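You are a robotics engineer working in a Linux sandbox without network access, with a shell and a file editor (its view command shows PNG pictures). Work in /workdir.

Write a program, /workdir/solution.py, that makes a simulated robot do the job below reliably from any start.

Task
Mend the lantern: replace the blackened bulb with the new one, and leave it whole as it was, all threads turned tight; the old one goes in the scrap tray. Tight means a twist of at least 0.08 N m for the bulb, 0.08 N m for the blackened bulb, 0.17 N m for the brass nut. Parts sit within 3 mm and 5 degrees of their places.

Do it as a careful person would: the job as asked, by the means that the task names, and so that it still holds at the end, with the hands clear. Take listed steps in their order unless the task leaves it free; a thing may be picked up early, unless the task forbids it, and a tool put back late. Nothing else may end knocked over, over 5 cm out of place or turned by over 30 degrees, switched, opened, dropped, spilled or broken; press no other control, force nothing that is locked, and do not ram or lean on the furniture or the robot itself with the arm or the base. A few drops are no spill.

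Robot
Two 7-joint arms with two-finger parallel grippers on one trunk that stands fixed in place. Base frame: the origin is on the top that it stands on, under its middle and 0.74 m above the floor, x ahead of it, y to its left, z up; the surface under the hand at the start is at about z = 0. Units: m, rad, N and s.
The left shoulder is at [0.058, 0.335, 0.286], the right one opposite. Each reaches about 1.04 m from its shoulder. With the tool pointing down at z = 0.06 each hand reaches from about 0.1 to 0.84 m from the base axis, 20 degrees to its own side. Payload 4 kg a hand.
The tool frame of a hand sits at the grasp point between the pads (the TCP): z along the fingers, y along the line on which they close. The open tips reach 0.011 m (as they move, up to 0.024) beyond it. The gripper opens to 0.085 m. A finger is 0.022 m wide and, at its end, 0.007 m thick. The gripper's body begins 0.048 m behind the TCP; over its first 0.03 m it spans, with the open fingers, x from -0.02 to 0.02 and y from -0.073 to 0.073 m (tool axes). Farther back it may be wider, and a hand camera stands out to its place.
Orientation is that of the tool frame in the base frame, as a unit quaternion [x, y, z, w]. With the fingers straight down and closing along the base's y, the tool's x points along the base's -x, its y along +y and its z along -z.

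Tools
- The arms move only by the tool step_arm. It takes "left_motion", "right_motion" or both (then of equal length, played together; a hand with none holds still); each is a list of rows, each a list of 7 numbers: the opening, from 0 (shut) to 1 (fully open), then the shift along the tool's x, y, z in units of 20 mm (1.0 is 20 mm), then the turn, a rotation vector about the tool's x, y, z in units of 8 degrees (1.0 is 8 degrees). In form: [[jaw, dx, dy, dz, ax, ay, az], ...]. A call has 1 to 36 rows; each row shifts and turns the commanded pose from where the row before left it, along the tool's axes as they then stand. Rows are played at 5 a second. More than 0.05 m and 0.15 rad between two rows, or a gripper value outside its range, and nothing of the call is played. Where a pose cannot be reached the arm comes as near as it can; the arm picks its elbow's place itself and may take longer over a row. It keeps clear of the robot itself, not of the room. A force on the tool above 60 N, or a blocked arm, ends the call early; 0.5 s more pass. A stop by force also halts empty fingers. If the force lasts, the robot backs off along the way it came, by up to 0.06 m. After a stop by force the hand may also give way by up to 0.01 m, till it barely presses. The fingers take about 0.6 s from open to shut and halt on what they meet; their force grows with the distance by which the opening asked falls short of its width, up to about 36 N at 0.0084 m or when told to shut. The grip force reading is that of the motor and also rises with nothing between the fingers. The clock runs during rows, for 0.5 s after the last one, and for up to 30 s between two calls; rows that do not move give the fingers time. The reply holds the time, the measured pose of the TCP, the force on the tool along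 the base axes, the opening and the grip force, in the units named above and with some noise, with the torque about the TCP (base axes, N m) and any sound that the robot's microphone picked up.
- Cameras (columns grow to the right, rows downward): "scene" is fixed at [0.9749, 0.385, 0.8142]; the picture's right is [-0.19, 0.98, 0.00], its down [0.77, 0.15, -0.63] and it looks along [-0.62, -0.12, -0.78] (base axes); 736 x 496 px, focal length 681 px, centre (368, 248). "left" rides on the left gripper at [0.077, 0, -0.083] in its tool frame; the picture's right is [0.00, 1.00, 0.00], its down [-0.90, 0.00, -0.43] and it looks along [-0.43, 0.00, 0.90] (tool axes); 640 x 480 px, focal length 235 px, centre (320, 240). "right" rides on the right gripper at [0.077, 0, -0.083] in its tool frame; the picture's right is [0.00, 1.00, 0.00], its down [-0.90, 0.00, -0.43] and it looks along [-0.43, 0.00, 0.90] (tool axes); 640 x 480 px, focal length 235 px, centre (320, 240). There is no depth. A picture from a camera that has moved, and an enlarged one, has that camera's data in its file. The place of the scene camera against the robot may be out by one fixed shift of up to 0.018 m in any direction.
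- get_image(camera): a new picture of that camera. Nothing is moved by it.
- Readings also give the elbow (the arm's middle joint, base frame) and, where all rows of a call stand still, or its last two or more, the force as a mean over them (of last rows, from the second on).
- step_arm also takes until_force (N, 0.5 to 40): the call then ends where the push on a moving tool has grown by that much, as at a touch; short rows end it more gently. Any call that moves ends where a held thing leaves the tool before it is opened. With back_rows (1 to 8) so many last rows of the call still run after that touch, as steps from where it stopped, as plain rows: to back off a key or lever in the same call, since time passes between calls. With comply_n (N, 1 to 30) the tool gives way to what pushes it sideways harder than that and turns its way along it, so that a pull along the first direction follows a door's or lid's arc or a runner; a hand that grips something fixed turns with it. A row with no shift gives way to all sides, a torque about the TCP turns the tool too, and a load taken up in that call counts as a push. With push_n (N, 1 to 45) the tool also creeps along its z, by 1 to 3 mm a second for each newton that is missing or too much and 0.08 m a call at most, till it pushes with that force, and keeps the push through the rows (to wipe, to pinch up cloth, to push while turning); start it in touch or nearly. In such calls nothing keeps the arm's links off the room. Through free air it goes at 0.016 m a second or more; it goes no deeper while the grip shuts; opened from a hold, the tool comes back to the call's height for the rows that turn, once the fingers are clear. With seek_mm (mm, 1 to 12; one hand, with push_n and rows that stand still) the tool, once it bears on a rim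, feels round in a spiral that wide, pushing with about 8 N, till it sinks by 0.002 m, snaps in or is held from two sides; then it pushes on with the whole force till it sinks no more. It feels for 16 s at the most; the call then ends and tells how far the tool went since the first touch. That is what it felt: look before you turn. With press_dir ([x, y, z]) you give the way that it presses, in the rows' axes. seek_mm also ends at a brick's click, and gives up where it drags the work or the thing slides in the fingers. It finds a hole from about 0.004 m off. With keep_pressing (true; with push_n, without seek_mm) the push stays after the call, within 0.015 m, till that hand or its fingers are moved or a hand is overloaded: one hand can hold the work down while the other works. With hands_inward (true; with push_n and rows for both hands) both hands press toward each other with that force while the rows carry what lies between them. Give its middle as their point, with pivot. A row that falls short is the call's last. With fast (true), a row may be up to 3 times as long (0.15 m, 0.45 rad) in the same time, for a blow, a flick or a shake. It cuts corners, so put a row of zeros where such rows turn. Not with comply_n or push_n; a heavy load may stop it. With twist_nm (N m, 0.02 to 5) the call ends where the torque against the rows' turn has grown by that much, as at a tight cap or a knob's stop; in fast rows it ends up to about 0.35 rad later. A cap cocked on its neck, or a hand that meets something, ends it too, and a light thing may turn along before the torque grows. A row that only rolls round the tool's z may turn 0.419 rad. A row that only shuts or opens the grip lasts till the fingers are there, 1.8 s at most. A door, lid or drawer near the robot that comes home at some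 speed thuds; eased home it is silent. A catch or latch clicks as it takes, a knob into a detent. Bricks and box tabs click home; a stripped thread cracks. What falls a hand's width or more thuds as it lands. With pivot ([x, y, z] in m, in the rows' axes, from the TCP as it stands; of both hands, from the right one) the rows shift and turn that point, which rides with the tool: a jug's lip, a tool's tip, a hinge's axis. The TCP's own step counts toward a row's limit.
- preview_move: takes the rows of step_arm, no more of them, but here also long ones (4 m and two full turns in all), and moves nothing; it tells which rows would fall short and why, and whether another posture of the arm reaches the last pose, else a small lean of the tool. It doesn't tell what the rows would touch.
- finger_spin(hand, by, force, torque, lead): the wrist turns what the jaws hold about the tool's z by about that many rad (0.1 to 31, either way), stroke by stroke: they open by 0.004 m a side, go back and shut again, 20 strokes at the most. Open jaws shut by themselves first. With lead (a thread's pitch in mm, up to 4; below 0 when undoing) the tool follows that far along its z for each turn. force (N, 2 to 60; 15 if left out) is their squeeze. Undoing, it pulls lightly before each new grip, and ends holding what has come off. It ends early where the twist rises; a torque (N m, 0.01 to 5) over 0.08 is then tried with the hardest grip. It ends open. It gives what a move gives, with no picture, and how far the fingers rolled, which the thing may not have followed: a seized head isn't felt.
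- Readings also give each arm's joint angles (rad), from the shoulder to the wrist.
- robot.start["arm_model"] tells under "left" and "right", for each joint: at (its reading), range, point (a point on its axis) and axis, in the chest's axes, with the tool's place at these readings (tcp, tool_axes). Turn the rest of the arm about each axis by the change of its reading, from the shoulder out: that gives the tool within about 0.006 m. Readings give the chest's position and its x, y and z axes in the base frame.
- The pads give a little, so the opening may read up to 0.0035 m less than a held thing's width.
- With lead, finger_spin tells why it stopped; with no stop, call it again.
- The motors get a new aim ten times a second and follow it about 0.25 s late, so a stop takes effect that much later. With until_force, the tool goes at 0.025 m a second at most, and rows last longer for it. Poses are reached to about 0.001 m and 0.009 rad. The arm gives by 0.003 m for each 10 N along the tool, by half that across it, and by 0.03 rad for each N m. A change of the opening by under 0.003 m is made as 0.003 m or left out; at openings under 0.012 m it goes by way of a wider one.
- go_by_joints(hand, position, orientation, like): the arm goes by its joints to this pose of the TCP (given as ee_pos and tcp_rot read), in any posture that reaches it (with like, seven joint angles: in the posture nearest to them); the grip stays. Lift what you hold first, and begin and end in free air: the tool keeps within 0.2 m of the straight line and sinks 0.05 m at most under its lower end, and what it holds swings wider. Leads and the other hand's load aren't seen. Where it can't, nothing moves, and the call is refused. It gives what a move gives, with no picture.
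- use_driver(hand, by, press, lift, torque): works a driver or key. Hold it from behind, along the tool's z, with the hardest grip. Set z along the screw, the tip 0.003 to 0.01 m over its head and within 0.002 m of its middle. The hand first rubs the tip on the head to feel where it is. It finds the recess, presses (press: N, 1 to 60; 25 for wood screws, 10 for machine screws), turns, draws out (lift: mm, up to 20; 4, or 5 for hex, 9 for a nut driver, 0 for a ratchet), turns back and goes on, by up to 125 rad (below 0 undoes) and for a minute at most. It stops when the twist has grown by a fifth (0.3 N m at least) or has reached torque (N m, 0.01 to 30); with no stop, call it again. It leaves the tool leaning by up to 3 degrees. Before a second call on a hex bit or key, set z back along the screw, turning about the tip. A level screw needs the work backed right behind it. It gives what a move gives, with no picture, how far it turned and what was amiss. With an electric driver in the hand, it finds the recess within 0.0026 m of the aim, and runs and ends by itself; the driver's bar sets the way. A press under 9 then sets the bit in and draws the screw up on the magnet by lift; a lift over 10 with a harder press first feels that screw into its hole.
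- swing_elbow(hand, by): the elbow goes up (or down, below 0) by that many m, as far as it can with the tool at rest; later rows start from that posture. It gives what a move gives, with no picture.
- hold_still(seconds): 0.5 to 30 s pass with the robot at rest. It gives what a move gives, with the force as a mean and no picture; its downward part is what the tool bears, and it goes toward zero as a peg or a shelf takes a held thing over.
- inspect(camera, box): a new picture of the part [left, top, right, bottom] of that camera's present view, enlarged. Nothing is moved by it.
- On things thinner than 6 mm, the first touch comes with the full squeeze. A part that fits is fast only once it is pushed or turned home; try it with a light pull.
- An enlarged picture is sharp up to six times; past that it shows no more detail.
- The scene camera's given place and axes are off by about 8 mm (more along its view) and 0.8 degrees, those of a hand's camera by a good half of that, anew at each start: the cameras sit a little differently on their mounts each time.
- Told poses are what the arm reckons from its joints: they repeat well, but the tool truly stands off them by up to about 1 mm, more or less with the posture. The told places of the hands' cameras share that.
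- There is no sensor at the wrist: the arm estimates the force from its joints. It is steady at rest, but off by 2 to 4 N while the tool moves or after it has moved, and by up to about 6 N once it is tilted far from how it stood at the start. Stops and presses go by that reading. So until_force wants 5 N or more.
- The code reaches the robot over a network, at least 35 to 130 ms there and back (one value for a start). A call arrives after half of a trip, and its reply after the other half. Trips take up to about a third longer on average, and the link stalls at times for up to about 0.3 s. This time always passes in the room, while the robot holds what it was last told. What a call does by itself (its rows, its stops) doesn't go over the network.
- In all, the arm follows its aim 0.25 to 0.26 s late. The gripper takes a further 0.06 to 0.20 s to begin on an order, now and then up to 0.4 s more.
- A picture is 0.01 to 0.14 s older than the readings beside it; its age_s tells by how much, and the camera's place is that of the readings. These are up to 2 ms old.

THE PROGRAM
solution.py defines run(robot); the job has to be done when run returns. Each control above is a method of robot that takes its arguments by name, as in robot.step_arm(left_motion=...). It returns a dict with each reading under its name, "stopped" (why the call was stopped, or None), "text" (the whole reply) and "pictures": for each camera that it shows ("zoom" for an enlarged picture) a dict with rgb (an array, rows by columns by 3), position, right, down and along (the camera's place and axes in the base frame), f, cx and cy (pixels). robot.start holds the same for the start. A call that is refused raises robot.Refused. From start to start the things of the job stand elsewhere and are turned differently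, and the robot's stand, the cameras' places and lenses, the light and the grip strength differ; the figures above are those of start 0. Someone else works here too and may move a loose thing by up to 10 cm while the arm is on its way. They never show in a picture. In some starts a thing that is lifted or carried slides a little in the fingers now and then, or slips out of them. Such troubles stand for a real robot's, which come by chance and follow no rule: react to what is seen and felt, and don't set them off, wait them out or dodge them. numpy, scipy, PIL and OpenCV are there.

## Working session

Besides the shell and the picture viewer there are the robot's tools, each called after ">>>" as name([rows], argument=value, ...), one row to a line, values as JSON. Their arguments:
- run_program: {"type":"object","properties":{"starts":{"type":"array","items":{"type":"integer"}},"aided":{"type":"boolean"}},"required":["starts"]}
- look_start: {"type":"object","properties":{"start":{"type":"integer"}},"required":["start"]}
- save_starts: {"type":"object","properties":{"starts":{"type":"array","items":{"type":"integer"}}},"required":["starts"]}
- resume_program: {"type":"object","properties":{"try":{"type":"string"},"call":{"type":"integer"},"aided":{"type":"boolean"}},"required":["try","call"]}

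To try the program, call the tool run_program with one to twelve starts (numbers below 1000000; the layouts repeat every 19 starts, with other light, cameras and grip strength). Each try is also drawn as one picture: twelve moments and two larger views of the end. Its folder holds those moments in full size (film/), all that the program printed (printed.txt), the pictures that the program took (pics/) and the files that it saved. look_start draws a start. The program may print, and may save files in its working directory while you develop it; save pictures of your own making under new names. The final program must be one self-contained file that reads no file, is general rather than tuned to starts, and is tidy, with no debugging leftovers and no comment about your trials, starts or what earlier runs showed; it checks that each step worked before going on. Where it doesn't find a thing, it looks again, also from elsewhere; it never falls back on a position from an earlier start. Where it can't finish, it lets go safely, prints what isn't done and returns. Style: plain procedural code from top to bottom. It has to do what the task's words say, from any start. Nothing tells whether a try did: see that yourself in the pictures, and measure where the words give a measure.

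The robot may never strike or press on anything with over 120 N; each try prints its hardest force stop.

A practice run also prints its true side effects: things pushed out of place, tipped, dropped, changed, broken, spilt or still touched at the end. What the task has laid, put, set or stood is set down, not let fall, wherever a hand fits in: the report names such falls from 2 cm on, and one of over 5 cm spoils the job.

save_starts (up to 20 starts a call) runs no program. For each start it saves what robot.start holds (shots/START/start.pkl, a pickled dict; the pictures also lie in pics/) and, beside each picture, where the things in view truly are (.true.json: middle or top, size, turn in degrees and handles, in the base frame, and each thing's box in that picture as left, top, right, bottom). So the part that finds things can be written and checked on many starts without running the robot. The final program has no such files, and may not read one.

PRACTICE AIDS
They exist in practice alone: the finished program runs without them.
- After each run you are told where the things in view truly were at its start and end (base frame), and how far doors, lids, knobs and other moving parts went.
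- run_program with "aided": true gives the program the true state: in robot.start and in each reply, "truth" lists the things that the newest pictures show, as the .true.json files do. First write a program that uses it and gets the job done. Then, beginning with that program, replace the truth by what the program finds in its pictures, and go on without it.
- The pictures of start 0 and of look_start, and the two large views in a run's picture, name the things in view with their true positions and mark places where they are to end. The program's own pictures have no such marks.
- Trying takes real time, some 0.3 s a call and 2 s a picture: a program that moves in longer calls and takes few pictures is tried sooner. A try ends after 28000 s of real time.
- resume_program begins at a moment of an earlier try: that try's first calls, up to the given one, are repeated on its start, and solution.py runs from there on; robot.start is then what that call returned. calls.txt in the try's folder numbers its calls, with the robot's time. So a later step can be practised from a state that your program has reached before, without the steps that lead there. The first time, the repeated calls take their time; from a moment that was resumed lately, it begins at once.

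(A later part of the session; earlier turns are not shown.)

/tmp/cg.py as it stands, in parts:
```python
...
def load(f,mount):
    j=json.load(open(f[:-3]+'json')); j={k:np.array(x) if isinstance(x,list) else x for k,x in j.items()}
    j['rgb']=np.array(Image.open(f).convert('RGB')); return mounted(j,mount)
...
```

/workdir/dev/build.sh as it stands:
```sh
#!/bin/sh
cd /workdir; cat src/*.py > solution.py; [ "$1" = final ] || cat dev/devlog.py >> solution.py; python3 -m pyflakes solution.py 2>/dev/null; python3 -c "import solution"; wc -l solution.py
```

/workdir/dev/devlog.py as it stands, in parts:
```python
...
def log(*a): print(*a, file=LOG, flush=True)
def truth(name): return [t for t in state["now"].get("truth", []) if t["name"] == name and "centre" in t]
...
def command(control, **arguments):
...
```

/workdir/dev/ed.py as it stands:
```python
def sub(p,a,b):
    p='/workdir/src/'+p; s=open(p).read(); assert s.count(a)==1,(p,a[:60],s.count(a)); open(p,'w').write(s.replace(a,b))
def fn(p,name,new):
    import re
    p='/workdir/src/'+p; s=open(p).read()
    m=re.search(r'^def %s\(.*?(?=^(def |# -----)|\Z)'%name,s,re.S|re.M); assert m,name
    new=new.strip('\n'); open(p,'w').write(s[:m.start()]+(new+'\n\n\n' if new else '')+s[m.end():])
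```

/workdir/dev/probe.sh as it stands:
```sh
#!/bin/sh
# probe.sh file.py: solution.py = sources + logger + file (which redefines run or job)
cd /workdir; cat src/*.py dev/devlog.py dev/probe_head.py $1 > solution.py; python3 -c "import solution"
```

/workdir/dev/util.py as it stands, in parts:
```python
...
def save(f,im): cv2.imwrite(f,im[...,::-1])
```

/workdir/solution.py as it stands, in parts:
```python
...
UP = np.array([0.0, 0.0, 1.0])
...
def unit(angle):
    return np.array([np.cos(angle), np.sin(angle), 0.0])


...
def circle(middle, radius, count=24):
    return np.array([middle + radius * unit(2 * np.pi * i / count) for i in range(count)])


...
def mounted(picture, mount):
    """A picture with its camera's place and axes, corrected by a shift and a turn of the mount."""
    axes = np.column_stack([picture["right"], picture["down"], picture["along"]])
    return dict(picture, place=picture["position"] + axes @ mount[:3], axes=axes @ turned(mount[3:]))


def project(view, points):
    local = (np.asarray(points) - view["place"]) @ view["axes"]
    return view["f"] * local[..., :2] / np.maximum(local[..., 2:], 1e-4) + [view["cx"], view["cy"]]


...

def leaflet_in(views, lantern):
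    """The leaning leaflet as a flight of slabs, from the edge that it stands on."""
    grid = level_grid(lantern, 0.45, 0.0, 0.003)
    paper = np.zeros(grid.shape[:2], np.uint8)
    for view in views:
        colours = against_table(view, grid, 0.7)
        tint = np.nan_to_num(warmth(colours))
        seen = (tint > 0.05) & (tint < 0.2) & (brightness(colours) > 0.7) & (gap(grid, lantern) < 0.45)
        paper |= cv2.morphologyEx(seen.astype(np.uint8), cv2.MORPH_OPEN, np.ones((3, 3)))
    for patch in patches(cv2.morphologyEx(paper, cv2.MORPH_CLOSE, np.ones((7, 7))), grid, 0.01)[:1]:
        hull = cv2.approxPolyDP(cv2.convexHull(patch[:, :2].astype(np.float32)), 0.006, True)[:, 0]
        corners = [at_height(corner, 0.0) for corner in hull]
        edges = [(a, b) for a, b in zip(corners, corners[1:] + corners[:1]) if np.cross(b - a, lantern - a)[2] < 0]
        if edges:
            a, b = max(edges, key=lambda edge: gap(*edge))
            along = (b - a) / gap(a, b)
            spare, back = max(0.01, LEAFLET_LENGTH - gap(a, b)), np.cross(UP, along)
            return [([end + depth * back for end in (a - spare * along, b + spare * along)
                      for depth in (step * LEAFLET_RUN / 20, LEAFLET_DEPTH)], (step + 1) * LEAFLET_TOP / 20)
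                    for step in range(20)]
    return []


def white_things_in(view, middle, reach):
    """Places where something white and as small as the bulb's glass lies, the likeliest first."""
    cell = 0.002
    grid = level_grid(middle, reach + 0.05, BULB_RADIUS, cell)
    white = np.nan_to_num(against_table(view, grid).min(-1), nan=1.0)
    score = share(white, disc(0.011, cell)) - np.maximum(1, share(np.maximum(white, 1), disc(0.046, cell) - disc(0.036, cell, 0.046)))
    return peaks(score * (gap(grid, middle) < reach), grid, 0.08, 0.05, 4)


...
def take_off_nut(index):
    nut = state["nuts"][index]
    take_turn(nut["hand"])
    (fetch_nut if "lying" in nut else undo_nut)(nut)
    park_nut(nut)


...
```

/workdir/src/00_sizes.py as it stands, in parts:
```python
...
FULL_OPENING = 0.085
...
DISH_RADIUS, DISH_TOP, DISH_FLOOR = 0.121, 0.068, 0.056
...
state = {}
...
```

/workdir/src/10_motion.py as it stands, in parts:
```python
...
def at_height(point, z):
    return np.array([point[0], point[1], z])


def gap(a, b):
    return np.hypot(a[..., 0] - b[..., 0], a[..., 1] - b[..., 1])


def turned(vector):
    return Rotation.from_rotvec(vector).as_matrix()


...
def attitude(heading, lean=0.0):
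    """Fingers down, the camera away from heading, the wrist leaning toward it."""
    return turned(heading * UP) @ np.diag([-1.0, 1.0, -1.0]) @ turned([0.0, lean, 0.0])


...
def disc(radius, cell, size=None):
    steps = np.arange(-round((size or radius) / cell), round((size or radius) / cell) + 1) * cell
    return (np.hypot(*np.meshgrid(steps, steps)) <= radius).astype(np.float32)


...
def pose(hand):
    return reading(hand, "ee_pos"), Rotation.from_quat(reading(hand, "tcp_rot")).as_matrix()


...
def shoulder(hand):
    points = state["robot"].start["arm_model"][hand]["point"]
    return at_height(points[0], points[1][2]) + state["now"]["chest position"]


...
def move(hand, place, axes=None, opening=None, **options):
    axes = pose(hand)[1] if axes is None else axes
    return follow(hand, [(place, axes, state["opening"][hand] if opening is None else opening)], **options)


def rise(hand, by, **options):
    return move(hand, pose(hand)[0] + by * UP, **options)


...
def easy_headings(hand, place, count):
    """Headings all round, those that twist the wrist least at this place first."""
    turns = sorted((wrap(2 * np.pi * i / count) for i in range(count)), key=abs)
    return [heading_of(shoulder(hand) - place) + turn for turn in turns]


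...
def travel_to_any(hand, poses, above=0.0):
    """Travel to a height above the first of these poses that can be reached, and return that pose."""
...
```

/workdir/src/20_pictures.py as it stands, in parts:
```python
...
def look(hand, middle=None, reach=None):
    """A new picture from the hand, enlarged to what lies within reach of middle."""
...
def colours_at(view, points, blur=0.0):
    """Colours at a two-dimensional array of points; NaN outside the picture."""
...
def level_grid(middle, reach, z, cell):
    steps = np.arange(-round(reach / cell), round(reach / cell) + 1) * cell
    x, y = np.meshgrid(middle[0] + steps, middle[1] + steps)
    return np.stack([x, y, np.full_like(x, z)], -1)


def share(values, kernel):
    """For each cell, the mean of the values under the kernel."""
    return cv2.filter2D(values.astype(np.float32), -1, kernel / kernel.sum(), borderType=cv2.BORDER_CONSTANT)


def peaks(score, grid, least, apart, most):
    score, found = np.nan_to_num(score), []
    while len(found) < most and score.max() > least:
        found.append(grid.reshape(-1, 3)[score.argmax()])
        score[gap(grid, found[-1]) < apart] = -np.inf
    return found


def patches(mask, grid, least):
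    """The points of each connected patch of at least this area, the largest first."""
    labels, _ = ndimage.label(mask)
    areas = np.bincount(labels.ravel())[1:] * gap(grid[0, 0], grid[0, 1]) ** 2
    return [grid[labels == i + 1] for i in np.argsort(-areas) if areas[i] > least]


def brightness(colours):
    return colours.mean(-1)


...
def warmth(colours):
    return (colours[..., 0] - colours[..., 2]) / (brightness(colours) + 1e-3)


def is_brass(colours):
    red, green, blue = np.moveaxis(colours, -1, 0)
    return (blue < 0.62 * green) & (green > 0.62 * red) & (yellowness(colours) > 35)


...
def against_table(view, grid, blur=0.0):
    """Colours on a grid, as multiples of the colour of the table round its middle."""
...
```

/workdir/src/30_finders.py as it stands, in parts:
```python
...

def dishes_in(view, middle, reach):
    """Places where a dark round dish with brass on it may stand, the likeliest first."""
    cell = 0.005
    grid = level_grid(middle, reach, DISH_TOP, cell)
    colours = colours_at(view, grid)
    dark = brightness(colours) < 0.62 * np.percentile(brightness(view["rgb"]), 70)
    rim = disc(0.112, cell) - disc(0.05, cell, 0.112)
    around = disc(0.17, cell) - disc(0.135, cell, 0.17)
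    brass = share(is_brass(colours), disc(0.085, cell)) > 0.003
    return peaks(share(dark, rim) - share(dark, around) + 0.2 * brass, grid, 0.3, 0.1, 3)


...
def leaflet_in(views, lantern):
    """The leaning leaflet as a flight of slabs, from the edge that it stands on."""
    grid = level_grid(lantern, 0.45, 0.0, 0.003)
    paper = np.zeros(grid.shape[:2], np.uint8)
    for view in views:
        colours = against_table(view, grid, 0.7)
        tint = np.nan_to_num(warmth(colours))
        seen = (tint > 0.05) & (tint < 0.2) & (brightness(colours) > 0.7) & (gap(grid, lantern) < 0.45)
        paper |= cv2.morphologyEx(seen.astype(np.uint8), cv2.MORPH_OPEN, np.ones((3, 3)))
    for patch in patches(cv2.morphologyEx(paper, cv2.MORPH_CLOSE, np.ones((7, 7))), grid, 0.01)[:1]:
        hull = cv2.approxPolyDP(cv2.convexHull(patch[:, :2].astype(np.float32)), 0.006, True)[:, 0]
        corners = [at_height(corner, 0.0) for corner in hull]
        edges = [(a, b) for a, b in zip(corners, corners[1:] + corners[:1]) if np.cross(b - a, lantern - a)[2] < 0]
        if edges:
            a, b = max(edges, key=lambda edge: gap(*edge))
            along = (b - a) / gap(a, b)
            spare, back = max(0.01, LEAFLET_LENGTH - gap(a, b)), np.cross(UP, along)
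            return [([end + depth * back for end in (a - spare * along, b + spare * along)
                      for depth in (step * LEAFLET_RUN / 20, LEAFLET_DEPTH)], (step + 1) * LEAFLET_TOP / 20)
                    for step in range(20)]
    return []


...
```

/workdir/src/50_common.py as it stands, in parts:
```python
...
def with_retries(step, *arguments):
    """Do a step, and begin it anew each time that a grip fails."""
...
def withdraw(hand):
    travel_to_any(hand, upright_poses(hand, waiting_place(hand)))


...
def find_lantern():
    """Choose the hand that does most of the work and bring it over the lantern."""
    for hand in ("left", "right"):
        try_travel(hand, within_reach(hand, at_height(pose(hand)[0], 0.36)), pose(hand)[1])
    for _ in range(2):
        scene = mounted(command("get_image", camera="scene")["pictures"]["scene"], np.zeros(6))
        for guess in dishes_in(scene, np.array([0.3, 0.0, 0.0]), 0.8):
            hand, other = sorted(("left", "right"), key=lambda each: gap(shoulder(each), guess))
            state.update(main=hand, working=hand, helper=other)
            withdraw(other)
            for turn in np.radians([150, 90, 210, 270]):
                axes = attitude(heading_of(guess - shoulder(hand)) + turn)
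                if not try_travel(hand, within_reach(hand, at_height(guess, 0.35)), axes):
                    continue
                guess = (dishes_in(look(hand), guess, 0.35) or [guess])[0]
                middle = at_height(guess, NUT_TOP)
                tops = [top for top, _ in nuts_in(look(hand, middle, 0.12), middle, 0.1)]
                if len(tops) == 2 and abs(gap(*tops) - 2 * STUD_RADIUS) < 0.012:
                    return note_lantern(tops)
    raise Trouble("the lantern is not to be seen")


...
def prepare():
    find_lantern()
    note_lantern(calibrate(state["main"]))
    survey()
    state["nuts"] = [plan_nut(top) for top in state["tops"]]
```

View /tmp/m.png

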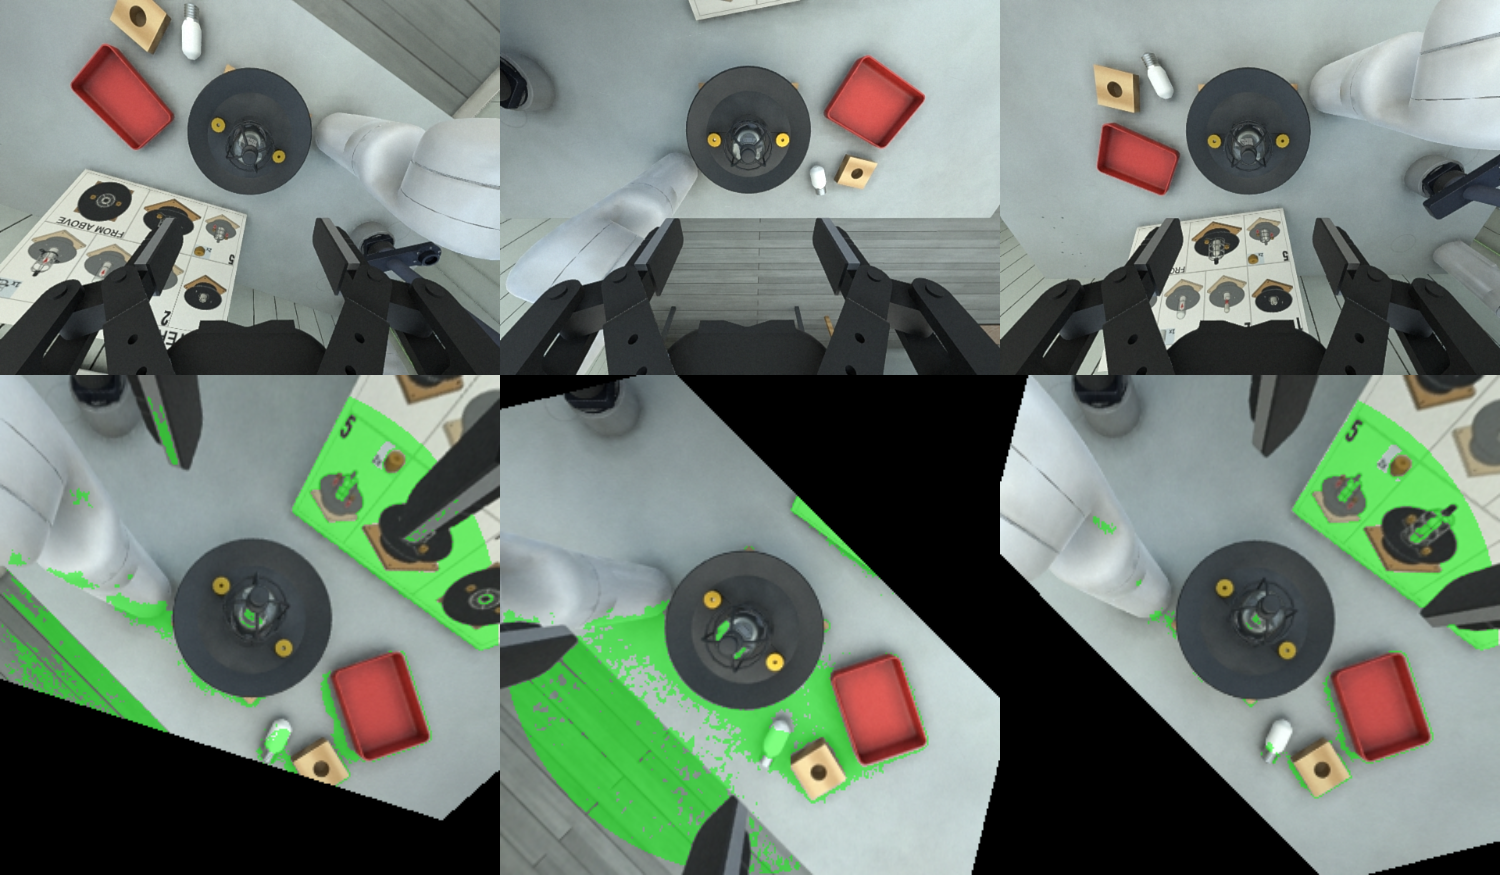

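```bash
cd /workdir; ls shots | wc -l; ls shots/3; ls shots/3/pics; python3 -c "
import json; j=json.load(open('shots/3/pics/000_scene.true.json')); print(str(j)[:600])"; ls runs/*/state_*take_off_nut.pkl | cut -d/ -f2 | sort -u | wc -l; ls runs/*/pics/000_scene.png | cut -d/ -f2 | cut -d_ -f2 | sort -u | wc -l; nproc; cat dev/first.py | head -30
```

```text
39
pics
start.pkl
000_left.json
000_left.png
000_left.true.json
000_right.json
000_right.png
000_right.true.json
000_scene.json
000_scene.png
000_scene.true.json
{'time_s': 0.0, 'things': [{'name': 'glass globe', 'centre': [0.247, -0.389, 0.103], 'size': [0.058, 0.058, 0.094], 'yaw': -45.0, 'tilt': 0, 'foot_top_z': [0.056, 0.15], 'box': [328, 199, 368, 261]}, {'name': 'wire cage', 'centre': [0.247, -0.389, 0.12], 'size': [0.156, 0.09, 0.128], 'yaw': -45.0, 'tilt': 0, 'foot_top_z': [0.056, 0.184], 'box': [320, 182, 378, 287]}, {'name': 'bulb', 'centre': [0.311, -0.692, 0.016], 'size': [0.033, 0.033, 0.079], 'yaw': -134.0, 'tilt': 91, 'foot_top_z': [-0.007, 0.04], 'box': [262, 412, 298, 472]}, {'name': 'brass nut', 'centre': [0.201, -0.342, 0.067], 'size
117
133
2
import sys,re,glob
for d in sorted(sum([glob.glob('runs/%s_start*'%r) for r in sys.argv[1:]],[])):
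    try: L=open(d+'/log.txt').read().split('\n')
    except: continue
    out=[];n=0
    for l in L:
        if l.startswith('## take_off_nut'): n=0
        m=re.match(r'\d+ stroke_nut<undo_nut\S* [lr] t\d+ (\S+) (\S+) (\S+)',l)
        if m:
            n+=1
            if n==2:
                y=re.search(r'\{nut\d \[[^\]]*\] y(-?\d+)',l); out.append('z%s %s'%(m[3], y and (int(y[1])+45)%90 if 0 else y and int(y[1])))
    print(d[5:],out)
```

```bash
cd /workdir; cat > dev/sets.py <<'E'
import sys; sys.path.insert(0,'/workdir')
import pickle,glob,json,os,numpy as np,cv2
from PIL import Image
from solution import *
np.set_printoptions(precision=4,suppress=True,linewidth=200)
def load(f,mount=np.zeros(6)):
    j=json.load(open(f[:-3]+'json')); j={k:np.array(x) if isinstance(x,list) else x for k,x in j.items()}
    j['rgb']=np.array(Image.open(f).convert('RGB')); return mounted(j,mount)
def draw(view,P,col,im=None):
    im=view['rgb'].copy() if im is None else im
    for q in project(view,P):
        if abs(q).max()<3000: cv2.circle(im,(int(q[0]),int(q[1])),1,col,-1)
    return im
def true_of(start,name):
    for f in glob.glob('/workdir/shots/%d/pics/*.true.json'%(start%19)):
        for t in json.load(open(f))['things']:
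            if t['name']==name and 'centre' in t: return t
def num(f): return int(os.path.basename(f).split('_')[0])
def starts():
    seen={}
    for f in sorted(glob.glob('/workdir/runs/*/pics/000_scene.png'))+sorted(glob.glob('/workdir/shots/*/pics/000_scene.png')):
        d=f.split('/')[3]; seen.setdefault(int(d.split('start')[-1]),os.path.dirname(f))
    return sorted(seen.items())
def surveys():
    seen={}
    for d in sorted(glob.glob('/workdir/runs/*')):
        st=sorted(glob.glob(d+'/state_*take_off_nut.pkl'))
        if not st or not os.path.exists(d+'/state_000_prepare.pkl'): continue
        S=pickle.load(open(st[0],'rb')); h=S['main']
        pics=sorted(glob.glob(d+'/pics/*.png'),key=num); kinds=[os.path.basename(p)[:-4].split('_')[1] for p in pics]
        z=[i for i,k in enumerate(kinds) if k=='zoom']
        if not z: continue
        i=z[0]
        while i<len(kinds) and not (kinds[i]==h and kinds[i+1]==h and kinds[i+2]==h): i+=1
        j=i
        while kinds[j]==h: j+=1
        seen[int(d.split('start')[-1])]=(d,S,pics[i:j])
    return sorted(seen.items())
E
cat > /tmp/lf.py <<'E'
exec(open('/workdir/dev/sets.py').read())
out=[]
for n,(d,S,pics) in surveys():
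    views=[load(p,S['mount'][S['main']]) for p in pics]; L=S['lantern']
    t=true_of(n,'leaflet'); c=np.array(t['centre']); a=unit(np.radians(t['yaw'])); b=np.cross(UP,a)
    if b@(c-L)<0: b=-b
    sl=leaflet_in(views,L)
    if not sl: print(n,'none'); continue
    e0,e1=sl[0][0][0],sl[0][0][2]
    r=sorted([((e-c)@a,(e-c)@b) for e in (e0,e1)])
    out.append((n,len(views),*np.ravel(r)))
o=np.array(out); med=np.median(o[:,2:],axis=0); print('median',med,len(o))
for r in o:
    if np.abs(r[2:]-med)[[1,3]].max()>0.008 or r[2]>med[0]+0.02 or r[4]<med[2]-0.02: print(r[:2],r[2:]-med)
E
time python3 /tmp/lf.py
```

```text
median [-0.2186 -0.0952  0.2182 -0.096 ] 96
[2. 3.] [-0.0326  0.0004 -0.008  -0.0094]
[9. 3.] [-0.0643  0.0047 -0.0063 -0.0113]
[15.  3.] [-0.0397  0.0051  0.0072 -0.008 ]
[18.  3.] [-0.238   0.3357 -0.3306 -0.1253]
[39.  3.] [-0.1406 -0.4577  0.0437 -0.5127]
[50.  3.] [0.0036 0.0083 0.0032 0.003 ]
[53.  3.] [-0.0455  0.0043  0.0354 -0.0131]
[58.  3.] [-0.0973 -0.2838 -0.1181 -0.5157]
[66.  3.] [-0.0596  0.0077 -0.0127 -0.0391]
[84.  3.] [ 0.1646 -0.2616  0.1826 -0.4406]
[165.   3.] [-0.1646 -0.2981 -0.1026 -0.1572]
real	0m18.855s
user	0m14.341s
sys	0m2.692s
```

```bash
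cd /workdir; cat > /tmp/lf2.py <<'E'
exec(open('/workdir/dev/sets.py').read())
rows=[]; D=[]
for n,(d,S,pics) in surveys():
    views=[load(p,S['mount'][S['main']]) for p in pics]; L=S['lantern']
    t=true_of(n,'leaflet'); c=np.array(t['centre']); a=unit(np.radians(t['yaw'])); b=np.cross(UP,a)
    if b@(c-L)<0: b=-b
    grid=level_grid(L,0.45,0.0,0.003); u,w=(grid-c)@a,(grid-c)@b+0.0955
    inside=(abs(u)<0.19)&(w>0.005)&(w<0.1); outside=(w<-0.02)&(gap(grid,L)<0.45)
    s=[]
    for v in views:
        col=against_table(v,grid,0.7); ti=warmth(col); br=brightness(col)
        m=inside&(br>0.8)&(ti<0.2)&(ti>0.02); o=outside&(br>0.7)&(ti<0.2)
        s.append((np.median(ti[m]) if m.sum()>300 else np.nan, np.median(br[m]) if m.sum()>300 else np.nan,np.percentile(ti[o],90)))
    D.append(s[:3])
    if n in (18,39,58,84,165,66):
        print(n,np.round(s,3).tolist())
        im=[]
        for v in views:
            col=against_table(v,grid,0.7); ti=np.nan_to_num(warmth(col)); seen=(ti>0.05)&(ti<0.2)&(brightness(col)>0.7)
            x=np.nan_to_num(colours_at(v,grid)).astype(np.uint8); x[seen]=(x[seen]*0.5+np.array([0,127,0])).astype(np.uint8); im.append(cv2.resize(x[::-1],(260,260)))
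        rows.append(np.hstack(im[:3]))
D=np.array(D)
for k in range(3): print('view',k,'tint',np.nanpercentile(D[:,k,0],[0,5,50,95,100]),'bright',np.nanpercentile(D[:,k,1],[0,5,50,100]),'other p90',np.percentile(D[:,k,2],[5,50,95,100]),np.isnan(D[:,k,0]).sum())
Image.fromarray(np.vstack([np.hstack(rows[i:i+2]) for i in (0,2,4)])).save('/tmp/m.png')
E
python3 /tmp/lf2.py
```

```text
18 [[0.125, 1.2879999876022339, 0.050999999046325684], [0.08299999684095383, 1.1729999780654907, 0.02199999988079071], [0.09300000220537186, 1.190999984741211, 0.027000000700354576]]
39 [[nan, nan, 0.059], [0.101, 1.21, 0.039], [0.095, 1.21, 0.038]]
58 [[nan, nan, 0.064], [0.085, 1.188, 0.026], [0.097, 1.195, 0.04]]
66 [[0.11599999666213989, 1.159000039100647, 0.06400000303983688], [0.07800000160932541, 1.0479999780654907, 0.01600000075995922], [0.07999999821186066, 1.0889999866485596, 0.024000000208616257]]
84 [[0.10899999737739563, 1.2170000076293945, 0.06499999761581421], [0.0689999982714653, 1.1009999513626099, 0.017000000923871994], [0.06599999964237213, 1.1440000534057617, 0.02199999988079071]]
165 [[nan, nan, 0.064], [0.099, 1.207, 0.028], [0.094, 1.192, 0.026]]
view 0 tint [0.0742 0.0835 0.1031 0.1241 0.1283] bright [1.0878 1.1124 1.1846 1.2923] other p90 [0.0195 0.0388 0.0638 0.0659] 9
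view 1 tint [0.0573 0.0627 0.08   0.1059 0.1228] bright [1.0142 1.0386 1.1162 1.2721] other p90 [0.0068 0.0176 0.037  0.0389] 0
view 2 tint [0.0541 0.0624 0.0796 0.0973 0.1063] bright [1.0393 1.0836 1.1432 1.2474] other p90 [0.0085 0.021  0.039  0.044 ] 0
```

View /tmp/m.png

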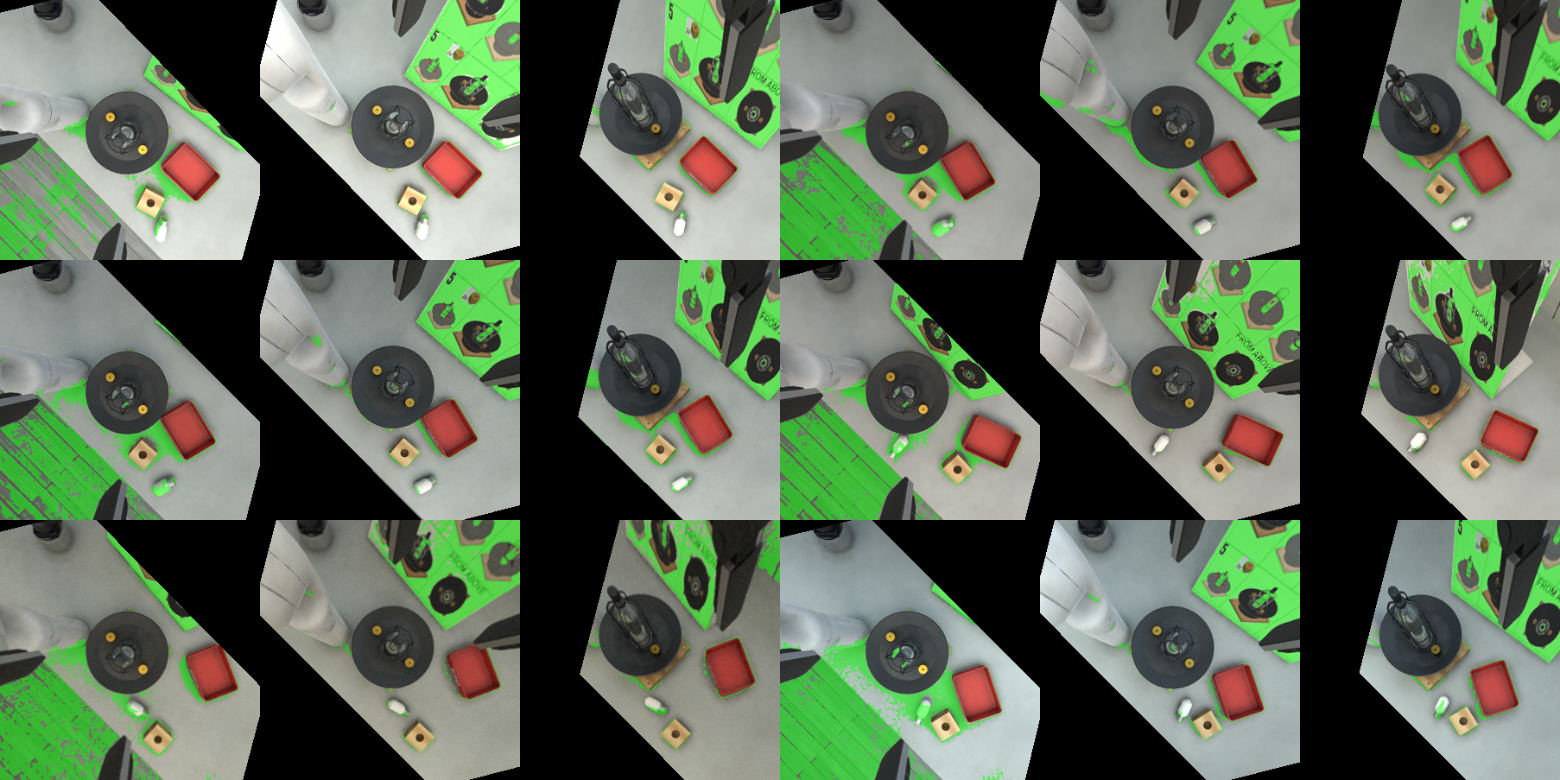

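```bash
cd /workdir; cat > /tmp/lf3.py <<'E'
exec(open('/workdir/dev/sets.py').read())
src=open('/workdir/solution.py').read(); f=src[src.index('def leaflet_in'):src.index('def white_things_in')]
data=[]
for n,(d,S,pics) in surveys():
    views=[load(p,S['mount'][S['main']]) for p in pics]; L=S['lantern']
    t=true_of(n,'leaflet'); c=np.array(t['centre']); a=unit(np.radians(t['yaw'])); b=np.cross(UP,a)
    if b@(c-L)<0: b=-b
    data.append((n,views,L,c,a,b))
old='(tint > 0.05) & (tint < 0.2) & (brightness(colours) > 0.7)'
for new in sys.argv[1:]:
    exec(f.replace(old,new)); bad=[]
    for n,views,L,c,a,b in data:
        sl=leaflet_in(views,L)
        if not sl: bad.append((n,'none')); continue
        r=np.ravel(sorted([((e-c)@a,(e-c)@b) for e in (sl[0][0][0],sl[0][0][2])]))-[-0.21,-0.0955,0.21,-0.0955]
        if np.abs(r[[1,3]]).max()>0.009 or r[0]>0.005 or r[2]<-0.005: bad.append((n,np.round(r*1000).astype(int).tolist()))
    print(new,len(bad),bad)
E
python3 /tmp/lf3.py "(tint > 0.05) & (tint < 0.2) & (brightness(colours) > 0.9)" "(tint > 0.05) & (tint < 0.2) & (brightness(colours) > 1.0)" "(tint + 0.2 * (np.minimum(brightness(colours),1.1) - 1.1) > 0.035) & (tint < 0.2)" "(tint + 0.15 * (np.minimum(brightness(colours),1.1) - 1.1) > 0.045) & (tint < 0.2)" "(tint + 0.1 * (np.minimum(brightness(colours),1.1) - 1.1) > 0.05) & (tint < 0.2)"
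```

```text
(tint > 0.05) & (tint < 0.2) & (brightness(colours) > 0.9) 1 [(160, [-20, 10, 9, -2])]
(tint > 0.05) & (tint < 0.2) & (brightness(colours) > 1.0) 4 [(15, [-110, 11, 4, -2]), (45, [6, 3, 17, 3]), (52, [-67, -1, -5, 4]), (59, [-171, 157, -29, -47])]
(tint + 0.2 * (np.minimum(brightness(colours),1.1) - 1.1) > 0.035) & (tint < 0.2) 3 [(15, [-19, 11, 10, -1]), (165, [-189, -311, -145, -172]), (172, [-172, 7, -5, -9])]
(tint + 0.15 * (np.minimum(brightness(colours),1.1) - 1.1) > 0.045) & (tint < 0.2) 3 [(50, [-7, 10, 11, 2]), (52, [-29, 0, -5, 4]), (53, [-12, 9, 12, 1])]
(tint + 0.1 * (np.minimum(brightness(colours),1.1) - 1.1) > 0.05) & (tint < 0.2) 3 [(50, [-3, 11, 11, 2]), (52, [-29, 0, -5, 4]), (160, [-20, 10, 11, 1])]
```

```bash
cd /workdir; python3 - <<'E'
import sys; sys.path.insert(0,'dev')
from ed import *
sub('30_finders.py','(brightness(colours) > 0.7) & (gap(grid, lantern) < 0.45)','(brightness(colours) > 0.9) & (gap(grid, lantern) < 0.45)')
E
dev/build.sh final; cat > /tmp/lf4.py <<'E'
exec(open('/workdir/dev/sets.py').read())
R=[]
for n,(d,S,pics) in surveys():
    views=[load(p,S['mount'][S['main']]) for p in pics]; L=lantern=S['lantern']
    grid = level_grid(lantern, 0.45, 0.0, 0.003); paper = np.zeros(grid.shape[:2], np.uint8)
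    for view in views:
        colours = against_table(view, grid, 0.7); tint = np.nan_to_num(warmth(colours))
        seen = (tint > 0.05) & (tint < 0.2) & (brightness(colours) > 0.9) & (gap(grid, lantern) < 0.45)
        paper |= cv2.morphologyEx(seen.astype(np.uint8), cv2.MORPH_OPEN, np.ones((3, 3)))
    P=patches(cv2.morphologyEx(paper, cv2.MORPH_CLOSE, np.ones((7, 7))), grid, 0.0)
    R.append((len(P[1])/len(P[0]) if len(P)>1 else 0,n,len(P[0])*9e-6))
print(np.array(sorted(R)[-6:]), min(r[2] for r in R))
E
python3 /tmp/lf4.py
cat > /tmp/ds.py <<'E'
exec(open('/workdir/dev/sets.py').read())
cell=0.005; grid=level_grid(np.array([0.3,0,0]),0.8,DISH_TOP,cell)
def score(view):
    colours = colours_at(view, grid)
    dark = brightness(colours) < 0.62 * np.percentile(brightness(view["rgb"]), 70)
    rim = disc(0.112, cell) - disc(0.05, cell, 0.112)
    around = disc(0.17, cell) - disc(0.135, cell, 0.17)
    brass = share(is_brass(colours), disc(0.085, cell)) > 0.003
    return share(dark, rim) - share(dark, around) + 0.2 * brass
out=[]
for n,d in starts():
    L=np.array(true_of(n,'wire cage')['centre']); near=gap(grid,L)<0.07; far=gap(grid,L)>0.2
    s=[score(load(d+'/000_%s.png'%c)) for c in ('scene','left','right')]
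    tot=sum(np.maximum(x,0) for x in s)
    out.append((n,n%19,s[0][near].max(),s[0][far].max(),max(s[1][near].max(),s[2][near].max()),max(s[1][far].max(),s[2][far].max()),tot[near].max(),tot[far].max()))
o=np.array(out); print(len(o))
print('scene'); print(o[np.argsort(o[:,2]-o[:,3])[:10]].round(2)); print('sum'); print(o[np.argsort(o[:,6]-o[:,7])[:10]].round(2))
E
python3 /tmp/ds.py
```

```text
1709 solution.py
[[  0.0888 172.       0.0629]
 [  0.0923   1.       0.0632]
 [  0.1043 160.       0.0625]
 [  0.1054  84.       0.066 ]
 [  0.1092  58.       0.0613]
 [  0.4882 165.       0.0743]] 0.060093
152
scene
[[168.    16.     0.54   0.72   0.64   0.59   1.16   0.91]
 [116.     2.     0.48   0.54   0.64   0.57   1.03   0.98]
 [173.     2.     0.65   0.69   0.56   0.6    1.32   0.8 ]
 [ 61.     4.     0.55   0.53   0.67   0.75   1.39   1.16]
 [121.     7.     0.6    0.58   1.17   0.57   2.29   0.83]
 [161.     9.     0.68   0.66   0.85   0.61   1.99   0.9 ]
 [150.    17.     0.53   0.47   0.65   0.75   1.48   0.77]
 [ 78.     2.     0.53   0.47   0.69   0.77   1.36   1.03]
 [ 17.    17.     0.75   0.68   0.68   0.63   1.42   0.95]
 [110.    15.     0.86   0.76   0.83   0.62   1.49   1.13]]
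sum
[[116.     2.     0.48   0.54   0.64   0.57   1.03   0.98]
 [ 61.     4.     0.55   0.53   0.67   0.75   1.39   1.16]
 [168.    16.     0.54   0.72   0.64   0.59   1.16   0.91]
 [ 68.    11.     0.62   0.5    0.66   0.58   1.16   0.89]
 [ 78.     2.     0.53   0.47   0.69   0.77   1.36   1.03]
 [ 46.     8.     0.77   0.54   0.68   0.69   1.43   1.09]
 [110.    15.     0.86   0.76   0.83   0.62   1.49   1.13]
 [  8.     8.     1.09   0.56   0.53   0.61   1.44   1.05]
 [  4.     4.     0.74   0.56   0.57   0.57   1.32   0.92]
 [104.     9.     0.81   0.53   0.62   0.56   1.43   1.02]]
```

```bash
cd /workdir; python3 - <<'E'
import sys; sys.path.insert(0,'dev')
from ed import *
fn('30_finders.py','dishes_in','''def dishes_in(views, middle, reach):
    """Places where these views together show a dark round dish with brass on it, the likeliest first."""
    cell = 0.005
    grid, score = level_grid(middle, reach, DISH_TOP, cell), 0.0
    rim = disc(0.112, cell) - disc(0.05, cell, 0.112)
    around = disc(0.17, cell) - disc(0.135, cell, 0.17)
    for view in views:
        colours = colours_at(view, grid)
        dark = brightness(colours) < 0.62 * np.percentile(brightness(view["rgb"]), 70)
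        brass = share(is_brass(colours), disc(0.085, cell)) > 0.003
        score += np.maximum(0, share(dark, rim) - share(dark, around) + 0.2 * brass)
    return peaks(score, grid, 0.3, 0.1, 3)
''')
sub('50_common.py','''    for _ in range(2):
        scene = mounted(command("get_image", camera="scene")["pictures"]["scene"], np.zeros(6))
        for guess in dishes_in(scene, np.array([0.3, 0.0, 0.0]), 0.8):
            hand, other = sorted(("left", "right"), key=lambda each: gap(shoulder(each), guess))
            state.update(main=hand, working=hand, helper=other)
            withdraw(other)
''','''    for _ in range(2):
        withdraw("left")
        withdraw("right")
        scene = mounted(command("get_image", camera="scene")["pictures"]["scene"], np.zeros(6))
        for guess in dishes_in([scene, look("left"), look("right")], np.array([0.3, 0.0, 0.0]), 0.8):
            hand, other = sorted(("left", "right"), key=lambda each: gap(shoulder(each), guess))
            state.update(main=hand, working=hand, helper=other)
            withdraw(other)
''')
sub('50_common.py','dishes_in(look(hand), guess, 0.35)','dishes_in([look(hand)], guess, 0.35)')
E
cat > /tmp/pb.py <<'E'

def run(robot):
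    hands = ("left", "right")
    state.update(robot=robot, now=dict(robot.start), things={}, spots={}, headings={}, main="left", working="left",
                 load={hand: [] for hand in hands}, opening={hand: FULL_OPENING for hand in hands},
                 mount={hand: np.zeros(6) for hand in hands})
    prepare(); hand = state["main"]; out = []
    def snap(tag):
        place, axes = pose(hand); v = look(hand, place + 0.02 * axes[:, 2], 0.05)
        out.append((tag, v, place, axes, foot, way, truth("bulb")))
        _pickle.dump(out, open("snaps.pkl", "wb"))
    foot, way = with_retries(pick_new_bulb, hand)
    lying = pose(hand); snap("gripped")
    for step in range(4):
        rise(hand, 0.02, longest=0.004); snap("lifted")
        lean = np.arctan2(way[0], -way[2]); seat = at_height(state["lantern"], 0.2)
        travel_to_any(hand, [(seat - axes @ foot, axes) for axes in (attitude(h, lean) for h in easy_headings(hand, seat, 18))], above=0.03); snap("over")
        if step == 3: break
        travel_to_any(hand, [lying], above=0.05)
        centre = lying[0] + 0.0175 * lying[1][:, 2]; angle = np.radians([15, 35, 60][step])
        axes = turned(angle * np.cross(UP, lying[1] @ way)) @ lying[1]
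        try:
            move(hand, centre - 0.0175 * axes[:, 2] + 0.05 * UP, axes)
            move(hand, centre - 0.0175 * axes[:, 2] + 0.004 * UP, axes, longest=0.003, until_force=20)
            rise(hand, 0.04)
        except Trouble as t:
            log(t); break
E
dev/probe.sh /tmp/pb.py
```

```text
(no output)
```

>>> run_program(starts=[173,168,116,171], aided=true)

```text
start 173: the program ran to its end; ended at 117 s after 88 calls; force stops 1, the hardest at 89 N; side effects: lantern bulb is still touched; picture: runs/047_start173/film.png
truly, at the start (base frame, m): glass globe middle [0.247, -0.389, 0.103], turned -45.0 degrees; wire cage middle [0.247, -0.389, 0.12], turned -45.0 degrees; bulb middle [0.359, -0.549, 0.016], turned -19.0 degrees; brass nut middle [0.201, -0.342, 0.067], turned -45.0 degrees; brass nut middle [0.294, -0.436, 0.067], turned -45.0 degrees; blackened bulb middle [0.247, -0.389, 0.098], turned -45.0 degrees; scrap tray top [0.493, -0.608, 0.004], turned 137.0 degrees; scrap tray middle [0.493, -0.608, 0.015], turned -43.0 degrees; bulb block middle [0.267, -0.618, 0.012], turned -44.0 degrees; leaflet middle [0.39, -0.189, 0.133], turned -55.0 degrees
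truly, at the end (base frame, m): glass globe middle [0.247, -0.389, 0.103], turned -45.0 degrees; wire cage middle [0.247, -0.389, 0.12], turned -45.0 degrees; bulb middle [0.359, -0.558, 0.082], turned -58.0 degrees; brass nut middle [0.294, -0.436, 0.067], turned -45.0 degrees; blackened bulb middle [0.247, -0.389, 0.098], turned -45.0 degrees; scrap tray top [0.493, -0.608, 0.004], turned 137.0 degrees; bulb block middle [0.267, -0.618, 0.012], turned -44.0 degrees; scrap tray middle [0.493, -0.608, 0.015], turned -43.0 degrees; leaflet middle [0.39, -0.189, 0.133], turned -55.0 degrees

start 168: the program ran to its end; ended at 134 s after 88 calls; force stops 1, the hardest at 82 N; side effects: lantern bulb is still touched; picture: runs/047_start168/film.png
truly, at the start (base frame, m): glass globe middle [0.247, -0.389, 0.103], turned -45.0 degrees; wire cage middle [0.247, -0.389, 0.12], turned -45.0 degrees; bulb middle [0.26, -0.656, 0.016], turned -124.0 degrees; brass nut middle [0.201, -0.342, 0.067], turned -45.0 degrees; brass nut middle [0.294, -0.436, 0.067], turned -45.0 degrees; blackened bulb middle [0.247, -0.389, 0.098], turned -45.0 degrees; scrap tray top [0.538, -0.536, 0.004], turned 126.0 degrees; bulb block middle [0.364, -0.611, 0.012], turned -54.0 degrees; leaflet middle [0.374, -0.194, 0.133], turned -34.0 degrees; scrap tray middle [0.538, -0.536, 0.015], turned -54.0 degrees
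truly, at the end (base frame, m): glass globe middle [0.247, -0.389, 0.103], turned -45.0 degrees; wire cage middle [0.247, -0.389, 0.12], turned -45.0 degrees; bulb middle [0.255, -0.655, 0.085], turned 163.0 degrees; brass nut middle [0.201, -0.342, 0.067], turned -45.0 degrees; brass nut middle [0.294, -0.436, 0.067], turned -45.0 degrees; blackened bulb middle [0.247, -0.389, 0.098], turned -45.0 degrees; scrap tray top [0.538, -0.536, 0.004], turned 126.0 degrees; bulb block middle [0.364, -0.611, 0.012], turned -54.0 degrees; scrap tray middle [0.538, -0.536, 0.015], turned -54.0 degrees; leaflet middle [0.374, -0.194, 0.133], turned -34.0 degrees

start 116: the program ran to its end; ended at 114 s after 85 calls; force stops 1, the hardest at 88 N; side effects: lantern bulb is still touched; picture: runs/047_start116/film.png
truly, at the start (base frame, m): glass globe middle [0.247, -0.389, 0.103], turned -45.0 degrees; wire cage middle [0.247, -0.389, 0.12], turned -45.0 degrees; bulb middle [0.359, -0.549, 0.016], turned -19.0 degrees; brass nut middle [0.201, -0.342, 0.067], turned -45.0 degrees; brass nut middle [0.294, -0.436, 0.067], turned -45.0 degrees; blackened bulb middle [0.247, -0.389, 0.098], turned -45.0 degrees; scrap tray top [0.493, -0.608, 0.004], turned 137.0 degrees; scrap tray middle [0.493, -0.608, 0.015], turned -43.0 degrees; leaflet middle [0.39, -0.189, 0.133], turned -55.0 degrees; bulb block middle [0.267, -0.618, 0.012], turned -44.0 degrees
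truly, at the end (base frame, m): glass globe middle [0.247, -0.389, 0.103], turned -45.0 degrees; wire cage middle [0.247, -0.389, 0.12], turned -45.0 degrees; bulb middle [0.358, -0.558, 0.082], turned -59.0 degrees; brass nut middle [0.201, -0.342, 0.067], turned -45.0 degrees; brass nut middle [0.294, -0.436, 0.067], turned -45.0 degrees; blackened bulb middle [0.247, -0.389, 0.098], turned -45.0 degrees; scrap tray top [0.493, -0.608, 0.004], turned 137.0 degrees; bulb block middle [0.267, -0.618, 0.012], turned -44.0 degrees; scrap tray middle [0.493, -0.608, 0.015], turned -43.0 degrees; leaflet middle [0.39, -0.189, 0.133], turned -55.0 degrees

start 171: the program ran to its end; ended at 114 s after 97 calls; force stops 1, the hardest at 74 N; side effects: lantern bulb is still touched; picture: runs/047_start171/film.png
truly, at the start (base frame, m): glass globe middle [0.389, 0.248, 0.103], turned 45.0 degrees; wire cage middle [0.389, 0.248, 0.12], turned 45.0 degrees; bulb middle [0.488, 0.386, 0.016], turned 7.0 degrees; brass nut middle [0.342, 0.201, 0.067], turned 45.0 degrees; brass nut middle [0.436, 0.294, 0.067], turned 45.0 degrees; blackened bulb middle [0.389, 0.248, 0.098], turned 45.0 degrees; scrap tray top [0.567, 0.527, 0.004], turned -126.0 degrees; leaflet middle [0.277, 0.534, 0.133], turned 40.0 degrees; scrap tray middle [0.567, 0.527, 0.015], turned 54.0 degrees; bulb block middle [0.565, 0.313, 0.012], turned 70.0 degrees
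truly, at the end (base frame, m): glass globe middle [0.389, 0.248, 0.103], turned 45.0 degrees; wire cage middle [0.389, 0.248, 0.12], turned 45.0 degrees; bulb middle [0.492, 0.394, 0.083], turned 57.0 degrees; brass nut middle [0.342, 0.201, 0.067], turned 45.0 degrees; brass nut middle [0.436, 0.294, 0.067], turned 45.0 degrees; blackened bulb middle [0.389, 0.248, 0.098], turned 45.0 degrees; scrap tray top [0.575, 0.524, 0.004], turned -123.0 degrees; bulb block middle [0.565, 0.313, 0.012], turned 70.0 degrees; scrap tray middle [0.575, 0.524, 0.015], turned 57.0 degrees; leaflet middle [0.246, 0.558, 0.133], turned 50.0 degrees
```

```bash
cd /workdir; grep -n "leaflet\|tray" runs/047_start171/log.txt | cut -c1-250; head -16 runs/047_start171/log.txt | cut -c1-170; python3 - <<'E'
exec(open('dev/sets.py').read())
rows=[]
for n in (173,168,171):
    o=pickle.load(open('runs/047_start%d/snaps.pkl'%n,'rb')); ims=[]
    for tag,v,p,R,foot,way,t in o:
        im=cv2.resize(v['rgb'],(320,240)); cv2.putText(im,'%s t%s'%(tag,t[0]['tilt'] if t else None),(3,14),0,0.5,(255,255,0)); ims.append(im)
    print(n,len(o),foot,way,v['f'])
    ims+=[0*ims[0]]*5; rows.append(np.hstack(ims[:5]))
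Image.fromarray(np.vstack(rows)).save('/tmp/m.png')
E
```

```text
67:82 _run_code<_run_module_as_main l t91 485.7 412.0 72.6 y-83 l65 F[ 1  2 -2] M-0.04 w32.7/39 e-17 !the left forearm leant on something, up to 6 N {bulb [489 389  73] y49 t126 hand[-10.1   0.6  20.9]} {leaflet [266 555 133] y46 t0}
68:83 _run_code<_run_module_as_main l t94 485.8 409.8 37.0 y-83 l62 F[2 1 3] M-0.20 w32.7/39 e-18 !the left forearm leant on something, up to 14 N|row 16 (left hand): force {bulb [489 387  36] y47 t123 hand[-9.9  0.6 20.8]} {leaflet [261 560 133] y48
79:96 _run_code<_run_module_as_main l t112 488.8 418.9 81.1 y-84 l82 F[ 3  3 37] M-0.42 w32.7/38 e-2 {bulb [492 397  88] y58 t143 hand[-9.8  0.6 21. ]} {tray [575 524  15] y57 t0} {leaflet [246 558 133] y50 t0}
## prepare at call 0 t0
2 try_travel<find_lantern<prepare l t1 418.9 466.8 360.3 y0 l0 F[ 1 -2  0] M-0.02 w85.1/0 e-8 q[ 0.2  0.2  0.7  1.5 -0.1  1.5 -2.6]
4 try_travel<find_lantern<prepare r t2 375.2 27.1 359.6 y0 l0 F[1 0 2] M0.02 w85.1/0 e-1 q[ 0.9  0.4  0.   1.2 -0.   1.6  2.3]
6 try_travel<travel_to_any<withdraw l t6 358.9 443.9 379.2 y-159 l0 F[1 0 1] M-0.06 w85.1/0 e1 q[0.  0.  0.4 1.6 0.  1.5 0. ]
8 try_travel<travel_to_any<withdraw r t11 271.9 -90.4 379.7 y-132 l0 F[0 0 0] M-0.13 w85.1/0 e-1 q[1.  0.  0.2 1.6 0.  1.5 0. ]
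9 pic
10 pic
11 pic
13 try_travel<travel_to_any<withdraw r t12 272.2 -90.7 379.6 y-131 l0 F[0 0 1] M-0.12 w85.1/0 e-1 q[1.  0.  0.2 1.6 0.  1.5 0. ]
15 try_travel<find_lantern<prepare l t15 379.6 234.6 351.1 y134 l0 F[0 1 0] M0.01 w85.1/0 e1 q[ 0.3  0.1  0.1  1.7 -0.   1.4  0.5]
16 pic
17 pic
19 try_travel<calibrate<prepare l t16 382.3 244.2 340.1 y135 l0 F[ 0  0 -1] M0.04 w85.1/0 e1 q[ 0.3  0.1  0.1  1.7 -0.   1.4  0.6]
20 pic
22 try_travel<calibrate<prepare l t18 381.7 245.1 239.4 y135 l0 F[0 0 1] M0.12 w85.1/0 e0 q[ 0.3  0.1  0.1  1.9 -0.   1.1  0.5]
23 pic
173 7 [-0.043   0.      0.0389] [ 0.8652  0.     -0.5014] 586.4
168 7 [-0.0426 -0.      0.0431] [ 0.8683 -0.     -0.4961] 607.8
171 7 [-0.0432 -0.      0.0398] [ 0.8664 -0.     -0.4993] 623.0
```

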